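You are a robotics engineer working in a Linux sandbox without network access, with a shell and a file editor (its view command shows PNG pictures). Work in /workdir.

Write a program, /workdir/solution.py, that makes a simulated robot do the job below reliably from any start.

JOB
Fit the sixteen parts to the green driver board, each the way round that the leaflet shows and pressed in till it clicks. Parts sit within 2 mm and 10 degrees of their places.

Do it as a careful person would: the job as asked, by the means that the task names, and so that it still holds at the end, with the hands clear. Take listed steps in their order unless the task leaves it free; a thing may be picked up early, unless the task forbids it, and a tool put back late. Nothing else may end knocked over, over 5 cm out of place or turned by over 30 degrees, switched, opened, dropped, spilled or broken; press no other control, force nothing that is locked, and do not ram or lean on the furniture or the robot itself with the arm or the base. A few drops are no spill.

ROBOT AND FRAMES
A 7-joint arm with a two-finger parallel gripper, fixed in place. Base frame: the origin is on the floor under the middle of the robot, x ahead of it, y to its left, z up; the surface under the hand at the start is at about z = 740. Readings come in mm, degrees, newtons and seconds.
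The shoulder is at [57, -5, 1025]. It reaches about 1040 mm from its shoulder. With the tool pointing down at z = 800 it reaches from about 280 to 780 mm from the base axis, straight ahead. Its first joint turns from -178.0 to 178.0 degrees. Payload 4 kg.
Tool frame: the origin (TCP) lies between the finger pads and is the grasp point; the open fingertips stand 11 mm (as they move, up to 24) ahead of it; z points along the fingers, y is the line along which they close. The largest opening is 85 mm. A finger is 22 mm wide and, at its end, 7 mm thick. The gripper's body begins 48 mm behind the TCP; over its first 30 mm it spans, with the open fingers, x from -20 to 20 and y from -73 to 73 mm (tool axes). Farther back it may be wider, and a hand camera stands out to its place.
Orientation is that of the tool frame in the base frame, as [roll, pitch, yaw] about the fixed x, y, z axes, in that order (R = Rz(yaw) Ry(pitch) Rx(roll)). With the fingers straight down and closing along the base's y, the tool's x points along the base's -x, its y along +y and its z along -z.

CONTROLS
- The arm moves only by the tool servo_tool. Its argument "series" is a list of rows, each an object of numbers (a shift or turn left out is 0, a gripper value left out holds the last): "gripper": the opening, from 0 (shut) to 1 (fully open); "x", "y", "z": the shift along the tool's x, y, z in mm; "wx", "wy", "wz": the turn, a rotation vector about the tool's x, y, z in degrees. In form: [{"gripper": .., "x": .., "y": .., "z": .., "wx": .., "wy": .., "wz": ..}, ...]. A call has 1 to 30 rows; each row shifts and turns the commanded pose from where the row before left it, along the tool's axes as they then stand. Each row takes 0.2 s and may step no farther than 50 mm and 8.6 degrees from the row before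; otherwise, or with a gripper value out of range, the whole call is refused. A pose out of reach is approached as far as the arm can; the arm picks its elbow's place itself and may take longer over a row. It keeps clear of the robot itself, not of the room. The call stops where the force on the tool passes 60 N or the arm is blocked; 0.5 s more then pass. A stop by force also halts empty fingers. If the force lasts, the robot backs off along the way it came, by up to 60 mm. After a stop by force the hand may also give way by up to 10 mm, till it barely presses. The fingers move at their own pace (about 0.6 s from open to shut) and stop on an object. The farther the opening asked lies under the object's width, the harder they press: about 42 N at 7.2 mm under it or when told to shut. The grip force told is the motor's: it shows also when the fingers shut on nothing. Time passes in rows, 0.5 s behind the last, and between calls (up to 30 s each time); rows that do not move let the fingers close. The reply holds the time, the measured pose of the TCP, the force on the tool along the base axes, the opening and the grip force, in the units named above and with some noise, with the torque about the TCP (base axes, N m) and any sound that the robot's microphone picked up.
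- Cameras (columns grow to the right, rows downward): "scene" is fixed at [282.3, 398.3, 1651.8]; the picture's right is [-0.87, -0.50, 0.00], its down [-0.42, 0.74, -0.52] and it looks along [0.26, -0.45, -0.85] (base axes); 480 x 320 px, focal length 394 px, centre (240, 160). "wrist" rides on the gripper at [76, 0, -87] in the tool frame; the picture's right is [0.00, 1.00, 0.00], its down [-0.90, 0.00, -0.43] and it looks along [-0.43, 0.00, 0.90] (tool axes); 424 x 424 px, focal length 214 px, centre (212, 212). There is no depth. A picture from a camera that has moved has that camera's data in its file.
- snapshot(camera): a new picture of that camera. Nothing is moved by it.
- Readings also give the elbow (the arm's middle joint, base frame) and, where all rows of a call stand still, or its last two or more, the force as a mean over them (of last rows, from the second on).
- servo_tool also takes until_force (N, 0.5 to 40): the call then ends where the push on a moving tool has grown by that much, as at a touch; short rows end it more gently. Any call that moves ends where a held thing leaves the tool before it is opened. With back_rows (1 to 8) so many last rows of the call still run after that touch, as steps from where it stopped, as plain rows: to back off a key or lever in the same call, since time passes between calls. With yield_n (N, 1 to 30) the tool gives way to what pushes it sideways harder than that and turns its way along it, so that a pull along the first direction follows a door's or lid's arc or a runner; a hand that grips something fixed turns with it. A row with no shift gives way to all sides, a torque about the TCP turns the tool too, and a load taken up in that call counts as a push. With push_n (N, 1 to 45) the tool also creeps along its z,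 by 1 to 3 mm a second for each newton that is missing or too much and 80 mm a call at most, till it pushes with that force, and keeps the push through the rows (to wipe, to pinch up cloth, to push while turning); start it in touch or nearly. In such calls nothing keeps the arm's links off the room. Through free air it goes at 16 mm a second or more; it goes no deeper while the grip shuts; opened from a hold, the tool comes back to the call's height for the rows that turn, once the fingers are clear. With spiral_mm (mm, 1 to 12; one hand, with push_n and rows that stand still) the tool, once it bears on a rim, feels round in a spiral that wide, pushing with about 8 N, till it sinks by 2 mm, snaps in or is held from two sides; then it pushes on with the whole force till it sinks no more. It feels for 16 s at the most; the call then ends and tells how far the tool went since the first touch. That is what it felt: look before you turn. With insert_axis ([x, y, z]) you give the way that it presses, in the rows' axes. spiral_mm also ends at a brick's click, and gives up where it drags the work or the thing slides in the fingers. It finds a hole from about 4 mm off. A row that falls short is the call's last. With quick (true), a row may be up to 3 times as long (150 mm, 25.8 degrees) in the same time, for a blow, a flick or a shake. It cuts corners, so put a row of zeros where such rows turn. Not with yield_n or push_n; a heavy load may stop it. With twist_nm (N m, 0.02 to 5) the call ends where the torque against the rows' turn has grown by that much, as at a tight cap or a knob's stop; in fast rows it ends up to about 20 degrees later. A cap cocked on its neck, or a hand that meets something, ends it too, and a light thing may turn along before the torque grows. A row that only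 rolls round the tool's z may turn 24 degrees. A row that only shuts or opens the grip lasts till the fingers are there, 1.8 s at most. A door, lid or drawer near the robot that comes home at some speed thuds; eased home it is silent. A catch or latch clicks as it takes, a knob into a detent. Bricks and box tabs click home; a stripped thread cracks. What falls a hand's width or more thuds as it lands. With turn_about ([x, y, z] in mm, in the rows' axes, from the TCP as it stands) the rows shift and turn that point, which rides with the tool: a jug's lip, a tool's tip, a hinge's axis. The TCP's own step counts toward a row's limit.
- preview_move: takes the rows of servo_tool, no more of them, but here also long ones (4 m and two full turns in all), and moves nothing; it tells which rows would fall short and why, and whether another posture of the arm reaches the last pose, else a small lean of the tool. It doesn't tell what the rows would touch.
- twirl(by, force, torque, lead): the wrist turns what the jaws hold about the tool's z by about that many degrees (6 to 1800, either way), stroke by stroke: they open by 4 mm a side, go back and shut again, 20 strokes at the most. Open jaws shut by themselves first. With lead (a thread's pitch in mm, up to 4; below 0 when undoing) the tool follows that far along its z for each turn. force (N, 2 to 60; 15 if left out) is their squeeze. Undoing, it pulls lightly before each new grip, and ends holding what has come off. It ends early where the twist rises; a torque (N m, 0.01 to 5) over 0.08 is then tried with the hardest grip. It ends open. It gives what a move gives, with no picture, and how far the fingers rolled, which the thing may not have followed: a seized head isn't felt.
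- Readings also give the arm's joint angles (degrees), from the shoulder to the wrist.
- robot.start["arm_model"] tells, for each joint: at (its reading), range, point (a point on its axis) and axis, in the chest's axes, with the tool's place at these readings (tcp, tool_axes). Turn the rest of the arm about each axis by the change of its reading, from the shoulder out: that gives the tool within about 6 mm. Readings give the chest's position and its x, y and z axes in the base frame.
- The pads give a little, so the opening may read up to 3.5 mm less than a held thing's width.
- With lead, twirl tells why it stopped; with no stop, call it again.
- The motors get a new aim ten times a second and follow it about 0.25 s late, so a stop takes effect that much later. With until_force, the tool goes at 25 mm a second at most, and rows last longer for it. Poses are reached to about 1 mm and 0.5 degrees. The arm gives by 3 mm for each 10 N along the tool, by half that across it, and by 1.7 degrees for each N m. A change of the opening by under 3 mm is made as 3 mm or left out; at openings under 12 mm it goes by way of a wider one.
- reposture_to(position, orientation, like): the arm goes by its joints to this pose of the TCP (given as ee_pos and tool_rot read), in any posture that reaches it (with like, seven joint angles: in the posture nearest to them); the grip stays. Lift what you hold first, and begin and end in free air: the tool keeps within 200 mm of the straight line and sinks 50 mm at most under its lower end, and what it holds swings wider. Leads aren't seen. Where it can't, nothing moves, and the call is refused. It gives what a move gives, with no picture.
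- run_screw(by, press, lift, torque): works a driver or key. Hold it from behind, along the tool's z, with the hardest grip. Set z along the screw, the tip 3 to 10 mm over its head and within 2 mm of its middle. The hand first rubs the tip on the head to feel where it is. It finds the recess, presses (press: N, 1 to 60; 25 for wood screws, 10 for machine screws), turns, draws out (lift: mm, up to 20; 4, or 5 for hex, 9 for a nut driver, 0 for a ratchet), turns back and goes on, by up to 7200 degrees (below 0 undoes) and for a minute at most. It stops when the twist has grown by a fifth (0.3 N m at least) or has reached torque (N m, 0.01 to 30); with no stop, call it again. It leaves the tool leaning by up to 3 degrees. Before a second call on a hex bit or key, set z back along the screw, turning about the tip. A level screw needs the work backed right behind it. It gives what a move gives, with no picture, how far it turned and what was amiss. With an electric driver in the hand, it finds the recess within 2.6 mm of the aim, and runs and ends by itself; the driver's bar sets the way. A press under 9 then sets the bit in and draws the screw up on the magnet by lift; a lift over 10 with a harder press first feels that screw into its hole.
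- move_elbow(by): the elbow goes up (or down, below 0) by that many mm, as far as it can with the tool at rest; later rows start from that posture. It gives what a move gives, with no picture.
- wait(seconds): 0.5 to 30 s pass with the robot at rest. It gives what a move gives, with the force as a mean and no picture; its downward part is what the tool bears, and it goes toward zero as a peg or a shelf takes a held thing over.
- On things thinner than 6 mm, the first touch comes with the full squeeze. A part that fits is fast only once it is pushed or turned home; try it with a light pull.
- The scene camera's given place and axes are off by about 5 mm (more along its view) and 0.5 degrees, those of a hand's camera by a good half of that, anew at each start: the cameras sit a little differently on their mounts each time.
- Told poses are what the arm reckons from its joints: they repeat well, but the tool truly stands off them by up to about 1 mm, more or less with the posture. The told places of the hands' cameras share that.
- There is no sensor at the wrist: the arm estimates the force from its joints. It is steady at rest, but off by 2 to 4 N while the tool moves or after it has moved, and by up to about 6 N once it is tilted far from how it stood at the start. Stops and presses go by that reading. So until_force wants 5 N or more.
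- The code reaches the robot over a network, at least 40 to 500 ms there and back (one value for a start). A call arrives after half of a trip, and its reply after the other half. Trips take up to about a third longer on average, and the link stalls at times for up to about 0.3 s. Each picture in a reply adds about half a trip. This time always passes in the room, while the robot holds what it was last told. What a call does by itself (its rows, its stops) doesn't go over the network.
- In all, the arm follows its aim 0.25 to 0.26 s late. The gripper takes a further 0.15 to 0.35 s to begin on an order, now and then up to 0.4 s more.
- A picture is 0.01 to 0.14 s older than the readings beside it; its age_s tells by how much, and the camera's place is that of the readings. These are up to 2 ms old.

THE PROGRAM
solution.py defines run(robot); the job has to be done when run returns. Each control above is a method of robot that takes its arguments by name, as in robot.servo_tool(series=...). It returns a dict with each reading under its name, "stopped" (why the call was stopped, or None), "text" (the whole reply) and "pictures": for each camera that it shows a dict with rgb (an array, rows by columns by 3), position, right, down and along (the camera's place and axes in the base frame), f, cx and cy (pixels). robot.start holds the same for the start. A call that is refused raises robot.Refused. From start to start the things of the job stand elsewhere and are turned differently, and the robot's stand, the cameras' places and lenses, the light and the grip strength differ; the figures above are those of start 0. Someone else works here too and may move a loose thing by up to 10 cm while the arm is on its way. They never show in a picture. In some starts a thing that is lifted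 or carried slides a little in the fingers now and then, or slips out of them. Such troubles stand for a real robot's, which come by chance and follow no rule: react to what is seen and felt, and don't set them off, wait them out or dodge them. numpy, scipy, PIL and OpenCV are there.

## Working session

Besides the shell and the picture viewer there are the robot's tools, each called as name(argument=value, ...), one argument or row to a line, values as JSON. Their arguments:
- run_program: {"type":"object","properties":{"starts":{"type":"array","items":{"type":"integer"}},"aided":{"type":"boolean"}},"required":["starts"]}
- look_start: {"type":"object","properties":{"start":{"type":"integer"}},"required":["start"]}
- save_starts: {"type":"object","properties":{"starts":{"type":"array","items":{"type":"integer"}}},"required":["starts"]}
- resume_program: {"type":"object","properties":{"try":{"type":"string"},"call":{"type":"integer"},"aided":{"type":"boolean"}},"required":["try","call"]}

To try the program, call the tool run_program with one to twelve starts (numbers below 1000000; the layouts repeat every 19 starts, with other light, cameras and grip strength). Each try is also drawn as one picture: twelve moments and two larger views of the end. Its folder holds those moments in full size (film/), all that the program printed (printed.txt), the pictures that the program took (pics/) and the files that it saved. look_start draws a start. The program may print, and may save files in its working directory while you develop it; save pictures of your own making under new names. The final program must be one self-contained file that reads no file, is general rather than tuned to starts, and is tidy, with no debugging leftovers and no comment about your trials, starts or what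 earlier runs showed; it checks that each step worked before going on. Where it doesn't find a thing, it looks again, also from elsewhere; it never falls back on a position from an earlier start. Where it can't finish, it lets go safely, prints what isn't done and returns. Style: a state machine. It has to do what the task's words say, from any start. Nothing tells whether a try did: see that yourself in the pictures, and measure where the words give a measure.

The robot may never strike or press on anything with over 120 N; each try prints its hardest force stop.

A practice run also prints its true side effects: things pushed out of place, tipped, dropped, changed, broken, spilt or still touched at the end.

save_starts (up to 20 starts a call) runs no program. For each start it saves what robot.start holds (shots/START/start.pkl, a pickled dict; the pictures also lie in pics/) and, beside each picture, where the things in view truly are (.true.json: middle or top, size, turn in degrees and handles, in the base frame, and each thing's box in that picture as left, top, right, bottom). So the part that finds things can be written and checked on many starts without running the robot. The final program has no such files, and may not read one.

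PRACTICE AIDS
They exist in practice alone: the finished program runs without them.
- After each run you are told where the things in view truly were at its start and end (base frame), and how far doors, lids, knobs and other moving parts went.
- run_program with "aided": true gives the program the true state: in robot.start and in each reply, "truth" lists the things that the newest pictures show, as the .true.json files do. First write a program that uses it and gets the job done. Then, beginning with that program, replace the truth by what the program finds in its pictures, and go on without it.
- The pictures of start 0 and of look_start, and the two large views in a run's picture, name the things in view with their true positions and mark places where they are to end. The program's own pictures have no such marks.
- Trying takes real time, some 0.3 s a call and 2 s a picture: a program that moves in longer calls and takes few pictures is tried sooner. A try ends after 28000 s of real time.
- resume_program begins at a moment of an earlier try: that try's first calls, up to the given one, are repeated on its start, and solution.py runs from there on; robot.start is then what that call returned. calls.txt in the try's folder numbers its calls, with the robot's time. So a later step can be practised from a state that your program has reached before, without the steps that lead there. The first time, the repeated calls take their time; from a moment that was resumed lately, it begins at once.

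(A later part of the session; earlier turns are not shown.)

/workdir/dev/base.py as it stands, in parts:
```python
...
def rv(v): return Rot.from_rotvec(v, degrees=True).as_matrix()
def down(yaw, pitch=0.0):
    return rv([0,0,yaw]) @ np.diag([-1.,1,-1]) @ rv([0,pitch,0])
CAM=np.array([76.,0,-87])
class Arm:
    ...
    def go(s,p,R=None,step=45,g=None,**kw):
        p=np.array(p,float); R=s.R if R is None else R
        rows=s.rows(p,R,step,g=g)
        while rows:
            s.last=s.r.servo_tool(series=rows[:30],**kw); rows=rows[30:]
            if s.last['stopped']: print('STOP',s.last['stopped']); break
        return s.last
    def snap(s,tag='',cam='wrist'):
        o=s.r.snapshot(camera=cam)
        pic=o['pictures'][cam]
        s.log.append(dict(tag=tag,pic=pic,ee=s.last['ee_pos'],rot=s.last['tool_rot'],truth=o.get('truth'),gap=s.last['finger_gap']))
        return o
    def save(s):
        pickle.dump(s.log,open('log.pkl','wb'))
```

View /workdir/pics/a.png

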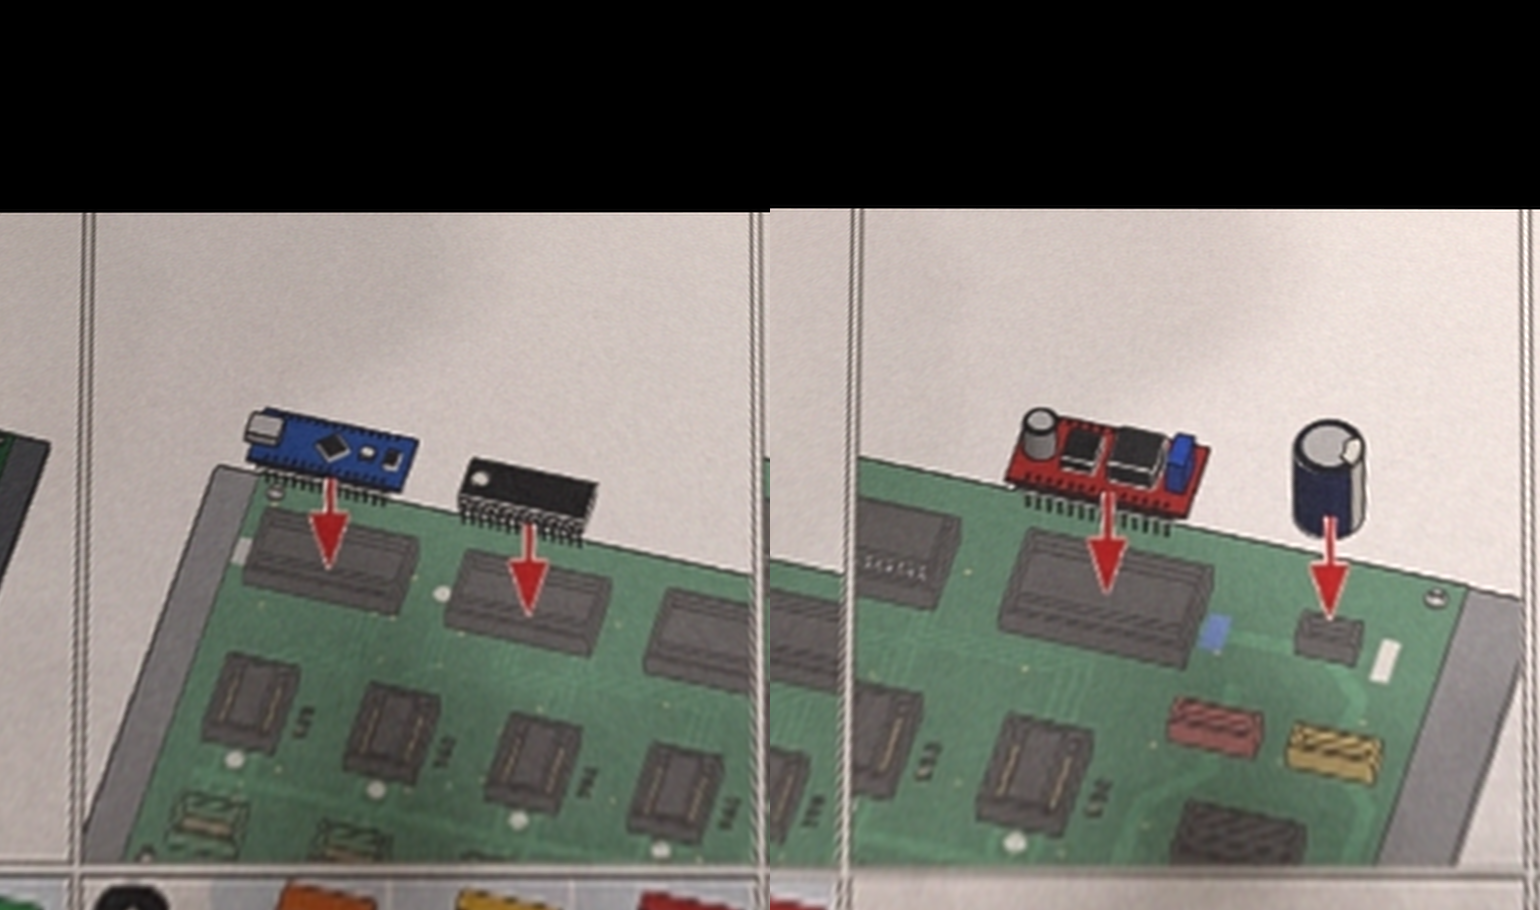

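View /workdir/pics/d.png

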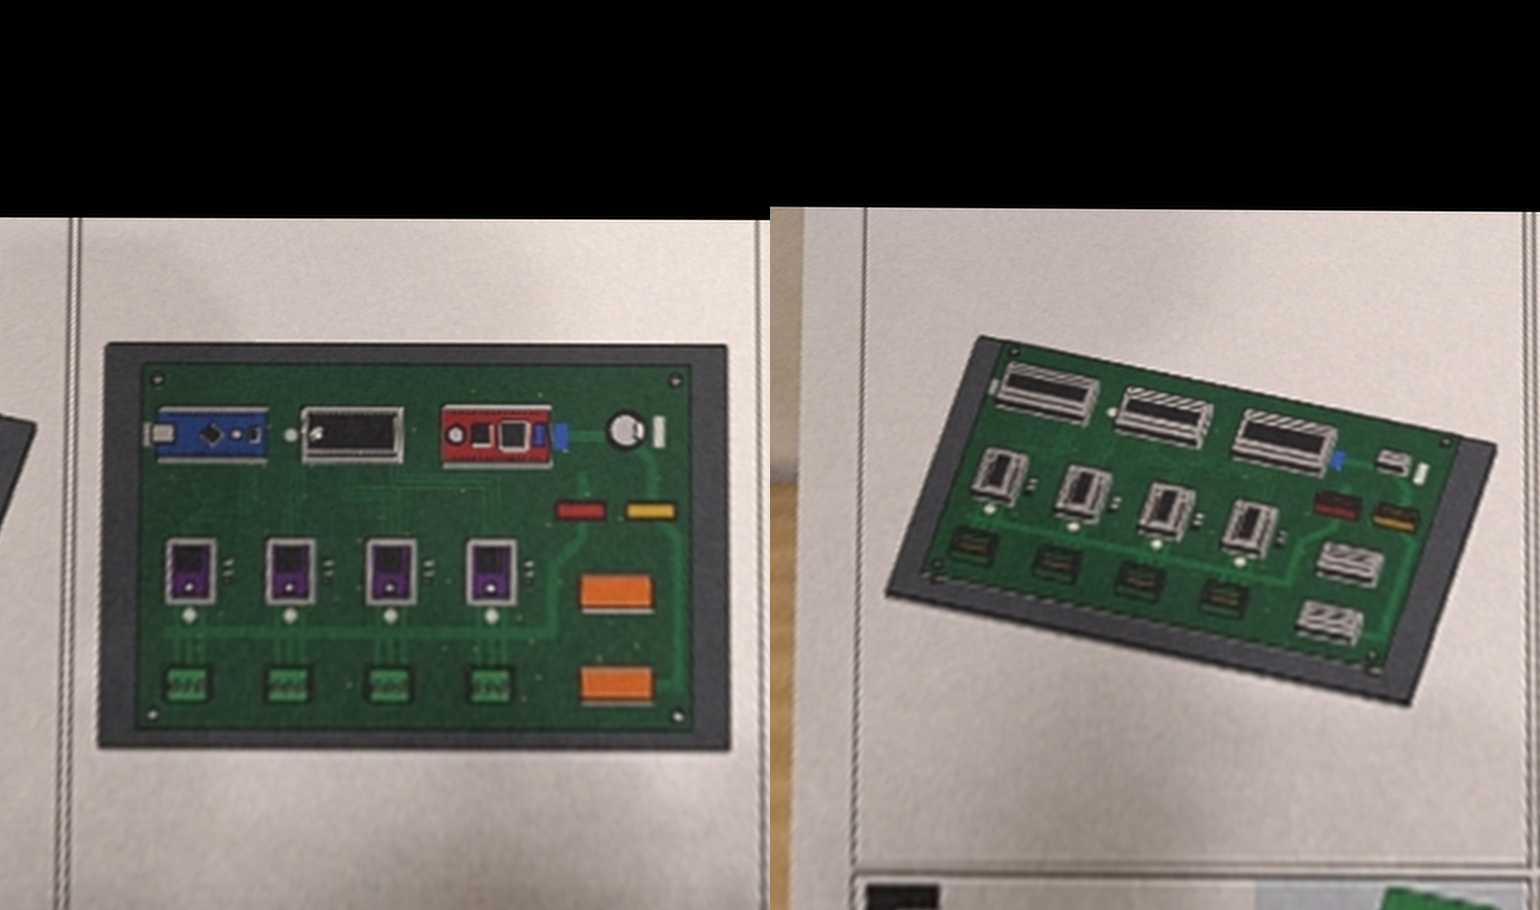

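View /workdir/pics/b.png

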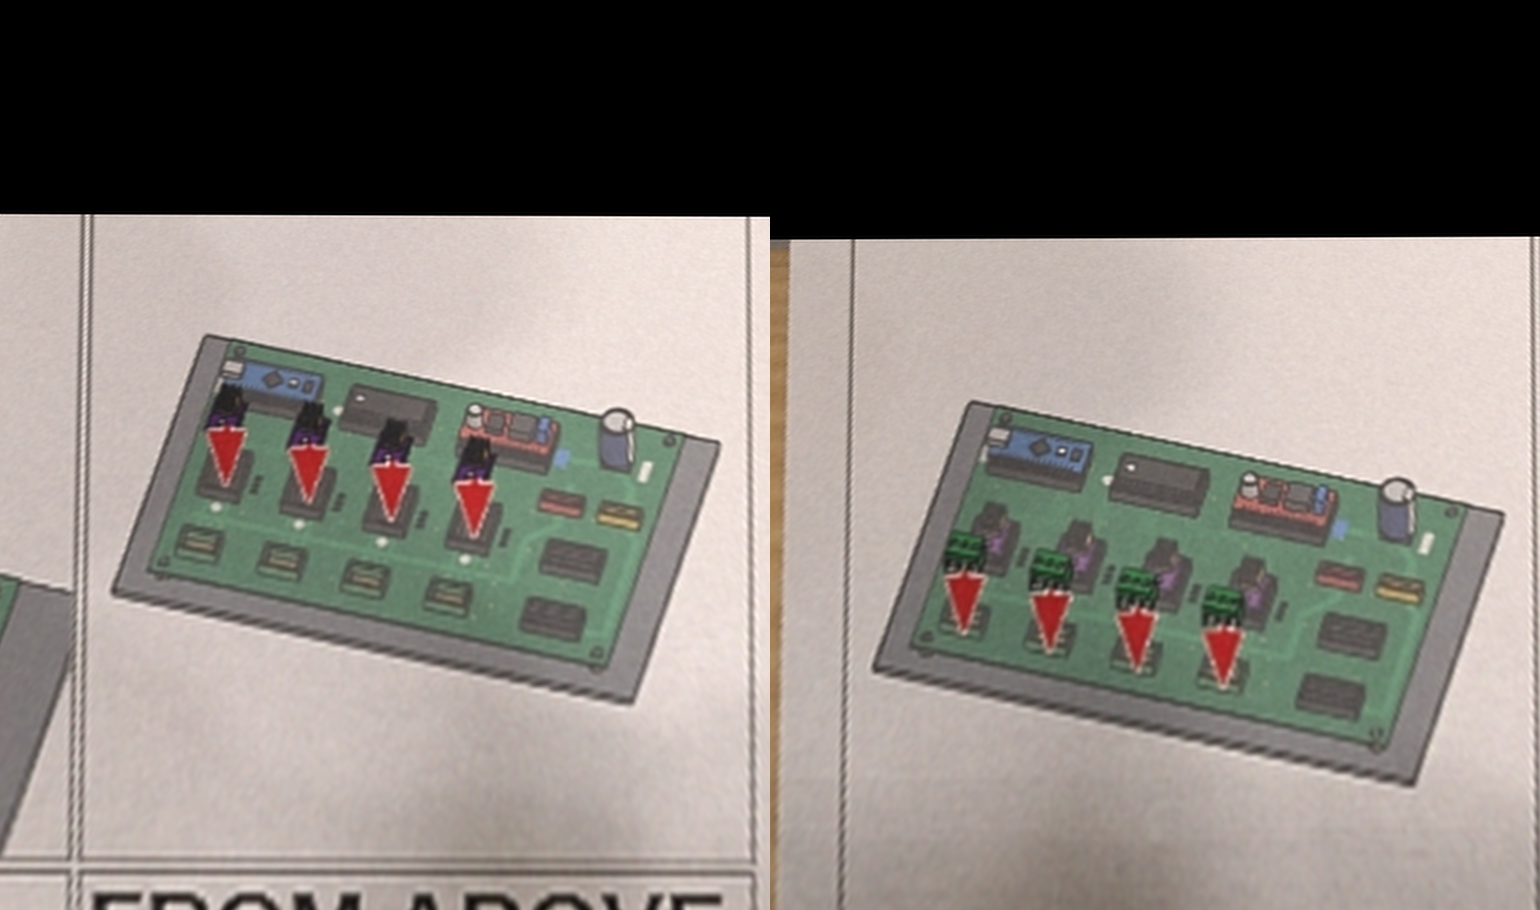

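View /workdir/pics/c.png

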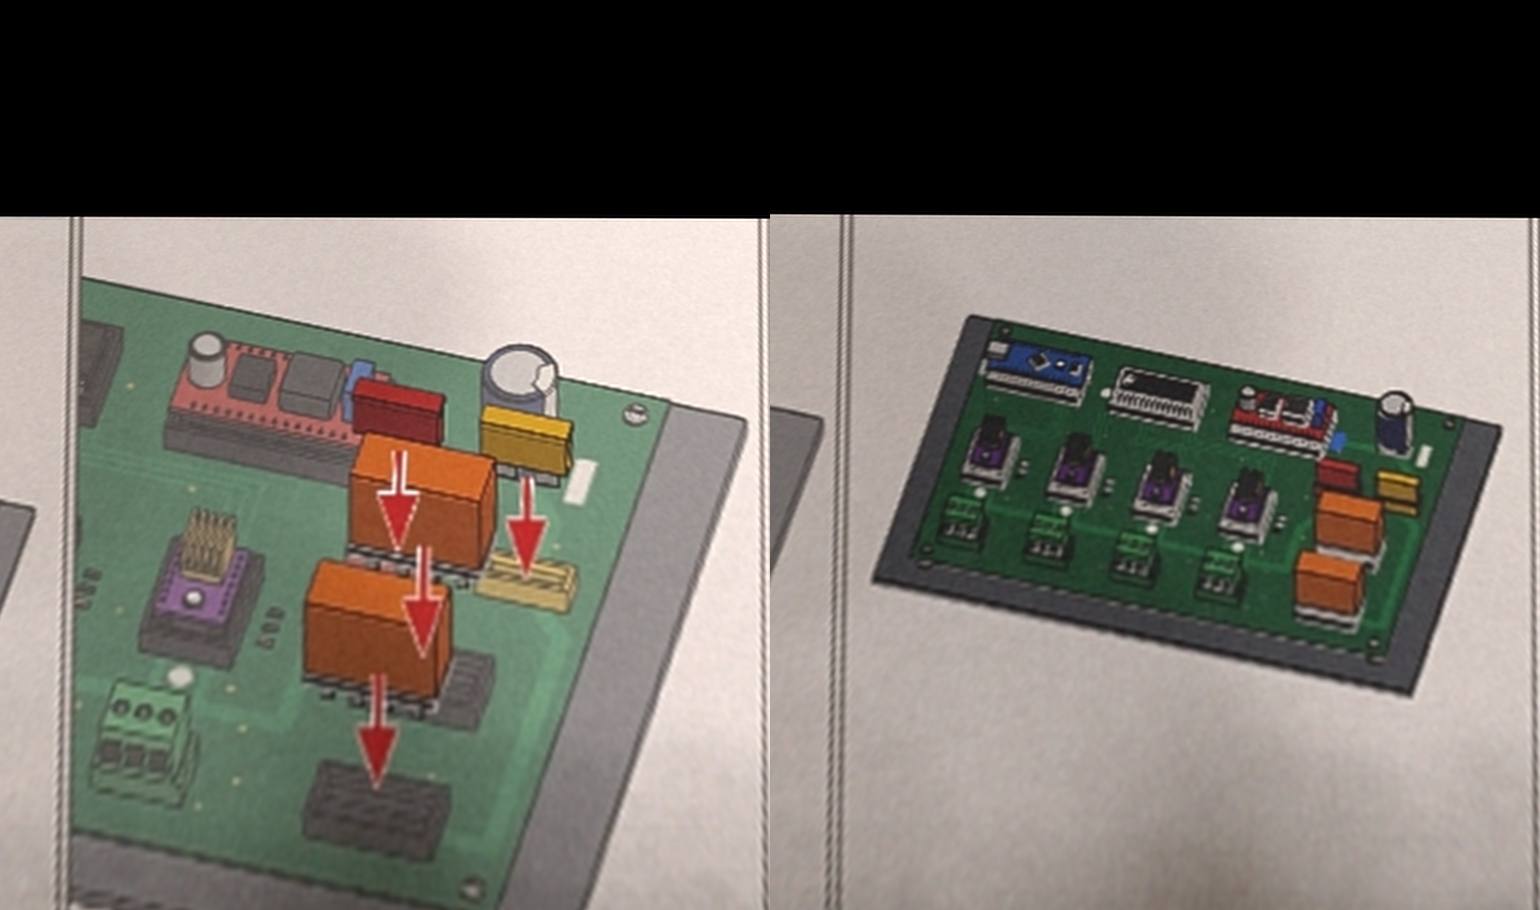

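```bash
cd /workdir
cat > dev/e3.py <<'E'
def turn_to(a,p,R):
    """go, unwinding the wrist when needed"""
    w=Rot.from_matrix(a.R.T@R).as_rotvec(degrees=True)
    j7=a.last['joint angles'][6]
    daz=math.degrees(math.atan2(p[1],p[0])-math.atan2(a.p[1],a.p[0]))
    lim=a.last.get("joints allow a turn about the tool's z of",[360,-360])
    if w[2]+daz>lim[0]-10 or w[2]+daz<lim[1]+10:
        s=-np.sign(w[2]+daz)
        rest=360-abs(w[2]) if np.sign(w[2])!=s else 0
        n=int(rest*0.6//20)
        if n: a.last=a.r.servo_tool(series=[{'wz':s*20.}]*n)
    return a.go(p,R)
def run(robot):
    a=Arm(robot)
    a.go([550,0,900],down(0))
    rng=np.random.default_rng(0)
    cum=np.zeros(3);p0=a.p
    for k in range(24):
        d=rng.normal(size=3)*[0.2,1,5][k//8]
        o=robot.servo_tool(series=[dict(x=-d[0],y=d[1],z=-d[2])]); cum+=d; a.last=o
        print('step',np.round(d,1),'err',np.round(a.p-p0-cum,1),o['tool_rot'])
    B=np.array([514,-128,765.]); ex=rv([0,0,59])[:,0]; ey=rv([0,0,59])[:,1]
    for yaw in (0,60,120,180,240,300):
        R=down(yaw,12)
        o=turn_to(a,B+[0,0,205]-R@CAM-R[:,0]*-30,R); a.snap('board')
    for yaw in (329,239,149,59):
        R=down(yaw)
        for u,v in ((-70,-35),(-70,35),(0,35),(0,-35),(70,-35),(70,35)):
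            P=B+u*ex+v*ey; P[2]=800
            o=turn_to(a,P-R[:,0]*55,R); a.snap('boardc')
    a.go(a.p+[0,0,60])
    parts=[('ctrl',762,-160,763),('power',694,-102,769),('relay',798,-55,781),('drv',623,54,770),('plugS',532,130,765),('plug',534,215,769),('chip',693,250,765),('cap',550,-338,767),('fuse',672,-397,755)]
    for n,x,y,z in parts:
        az=math.degrees(math.atan2(y,x))
        far=math.hypot(x,y)>720
        for k,(yaw,off) in enumerate(((0,70),(0,15),(90,15),(180,15),(270,15)) if not far else ((0,15),(70,15),(140,15),(180,60),(220,15),(290,15))):
            R=down(yaw+az+10)
            p=np.array([x,y,max(z+22,802)])-R[:,0]*off
            if far:
                R=rv(np.array([math.sin(math.radians(az)),-math.cos(math.radians(az)),0])*15)@R
                p=np.array([x,y,z+30])-R[:,0]*off; p[2]=max(p[2],815)
            if k==0: turn_to(a,p+[0,0,40],R)
            o=turn_to(a,p,R); a.snap(n)
            e=np.linalg.norm(a.p-p)
            if e>3: print(n,k,'short',e)
        a.go(a.p+[0,0,40])
    a.save()
E
cat dev/base.py dev/e3.py > solution.py
```

```text
(no output)
```

run_program(
  starts=[0],
)

```text
start 0: the program ran to its end; ended at 352 s after 211 calls; force stops 0; side effects: none; picture: runs/005_start0/film.png
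truly, at the start (base frame, mm): driver board middle [514.0, -128.0, 761.0], turned 59.0 degrees; controller module middle [762.0, -160.0, 756.0], turned -137.0 degrees; pulse timer chip middle [693.0, 250.0, 760.0], turned -136.0 degrees; power module middle [694.0, -102.0, 759.0], turned -63.0 degrees; capacitor middle [550.0, -338.0, 757.0], turned 56.0 degrees; motor driver middle [742.0, 79.0, 759.0], turned 28.0 degrees; terminal plug middle [532.0, 130.0, 757.0], turned 172.0 degrees; motor driver middle [623.0, 54.0, 759.0], turned 152.0 degrees; terminal plug middle [610.0, 298.0, 759.0], turned 2.0 degrees; motor driver middle [590.0, 224.0, 765.0], turned -25.0 degrees; terminal plug middle [610.0, 331.0, 750.0], turned -118.0 degrees; motor driver middle [474.0, 161.0, 750.0], turned 163.0 degrees; terminal plug middle [534.0, 215.0, 759.0], turned 146.0 degrees; relay middle [798.0, -55.0, 765.0], turned -114.0 degrees; red fuse middle [672.0, -397.0, 747.0], turned 96.0 degrees; relay middle [794.0, -369.0, 765.0], turned 150.0 degrees
truly, at the end (base frame, mm): driver board middle [514.0, -128.0, 761.0], turned 59.0 degrees; controller module middle [762.0, -160.0, 756.0], turned -137.0 degrees; pulse timer chip middle [693.0, 250.0, 760.0], turned -136.0 degrees; power module middle [694.0, -102.0, 759.0], turned -63.0 degrees; capacitor middle [550.0, -338.0, 757.0], turned 56.0 degrees; motor driver middle [742.0, 79.0, 759.0], turned 28.0 degrees; terminal plug middle [532.0, 130.0, 757.0], turned 172.0 degrees; motor driver middle [623.0, 54.0, 759.0], turned 152.0 degrees; terminal plug middle [610.0, 298.0, 759.0], turned 2.0 degrees; motor driver middle [590.0, 224.0, 765.0], turned -25.0 degrees; terminal plug middle [610.0, 331.0, 750.0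], turned -118.0 degrees; motor driver middle [474.0, 161.0, 750.0], turned 163.0 degrees; terminal plug middle [534.0, 215.0, 759.0], turned 146.0 degrees; relay middle [798.0, -55.0, 765.0], turned -114.0 degrees; red fuse middle [672.0, -397.0, 747.0], turned 96.0 degrees; relay middle [794.0, -369.0, 765.0], turned 150.0 degrees
step [ 0.  -0.   0.1] err [-0.3  0.9 -0.9] [180.0, 0.0, 180.0]
step [ 0.  -0.1  0.1] err [-0.2  1.  -0.8] [180.0, 0.0, 180.0]
step [ 0.3  0.2 -0.1] err [ 0.7  1.3 -0.9] [180.0, 0.0, 180.0]
step [-0.3 -0.1  0. ] err [ 0.8  1.4 -0.9] [180.0, 0.0, 180.0]
step [-0.5 -0.  -0.2] err [ 0.   0.8 -0.5] [180.0, 0.0, 180.0]
step [-0.1 -0.1 -0.1] err [ 0.3  1.  -0.5] [180.0, 0.0, 180.0]
step [ 0.1  0.2 -0. ] err [ 0.2  0.8 -0.4] [180.0, 0.0, 180.0]
step [ 0.3 -0.1  0.1] err [-0.1  0.9 -0.5] [180.0, 0.0, 180.0]
step [ 0.9  0.1 -0.7] err [ 0.2  1.5 -1. ] [180.0, 0.0, 180.0]
step [-0.9 -0.5  0.2] err [ 0.4  0.2 -1. ] [180.0, 0.0, 180.0]
step [-1.  -0.2 -0.2] err [ 0.2  1.1 -0.7] [180.0, 0.0, 180.0]
step [0.5 0.2 0.4] err [ 0.7  1.3 -0.8] [180.0, 0.0, 180.0]
step [-0.7 -0.1  0.8] err [ 0.3  0.8 -0.8] [180.0, 0.0, 180.0]
step [ 1.5 -1.3  1.5] err [ 0.5  0.8 -1.1] [180.0, 0.0, 180.0]
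step [1.3 0.8 0.3] err [ 0.9  1.2 -0.5] [180.0, 0.1, 180.0]
step [-0.3  1.5  2. ] err [ 0.3  0.5 -0.9] [180.0, 0.0, 180.0]
step [9.  6.6 1.8] err [ 0.2  1.  -0.9] [180.0, 0.0, 180.0]
step [-6.  -0.   3.3] err [ 0.2  0.6 -0.7] [180.0, 0.0, 180.0]
step [-6.4  2.   2.1] err [ 0.4  0.8 -0.9] [180.0, 0.0, 180.0]
step [ 3.5 -5.9 -3.3] err [ 0.6  0.9 -0.8] [179.9, 0.0, 180.0]
step [-2.2 -5.8  8.7] err [ 0.2  1.  -0.6] [180.0, 0.1, 180.0]
step [-2.5  1.6 -1.3] err [ 0.8  0.6 -0.7] [180.0, 0.0, 180.0]
step [7.9 6.6 3.2] err [-0.1  1.5 -0.5] [180.0, 0.0, 180.0]
step [-11.    0.3   3.4] err [ 0.3  1.  -0.8] [180.0, 0.0, 180.0]
chip 0 short 3.5751155104111016
```

```bash
cd /workdir; cat > dev/t3.py <<'E'
import pickle,numpy as np,cv2
L=pickle.load(open('runs/005_start0/log.pkl','rb'))
def proj(p,P):
    P=np.asarray(P,float)-p['position'];z=P@p['along'];return np.stack([P@p['right']/z*p['f']+p['cx'],P@p['down']/z*p['f']+p['cy']],-1)
parts=[('ctrl',762,-160,756),('power',694,-102,759),('relay',798,-55,765),('drv',623,54,759),('plugS',532,130,757),('plug',534,215,759),('chip',693,250,760),('cap',550,-338,757),('fuse',672,-397,747)]
rows=[]
for n,x,y,z in parts:
    r=[]
    for l in L:
        if l['tag']==n:
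            u,v=proj(l['pic'],[x,y,z]); h=50 if n in('ctrl','power','chip') else 36
            c=cv2.getRectSubPix(l['pic']['rgb'],(2*h,2*h),(u,v)); r.append(cv2.resize(c,(320,320),interpolation=cv2.INTER_CUBIC))
    while len(r)<6:r.append(r[0]*0)
    rows.append(np.hstack(r[:6]))
for k in range(3): cv2.imwrite(f'pics/p{k}.png',np.vstack(rows[3*k:3*k+3])[...,::-1])
b=[l for l in L if l['tag']=='boardc']
cv2.imwrite('pics/a.png',np.hstack([cv2.resize(b[i]['pic']['rgb'],None,fx=2,fy=2,interpolation=cv2.INTER_CUBIC) for i in (2,15)])[...,::-1])
E
python3 dev/t3.py
```

```text
(no output)
```

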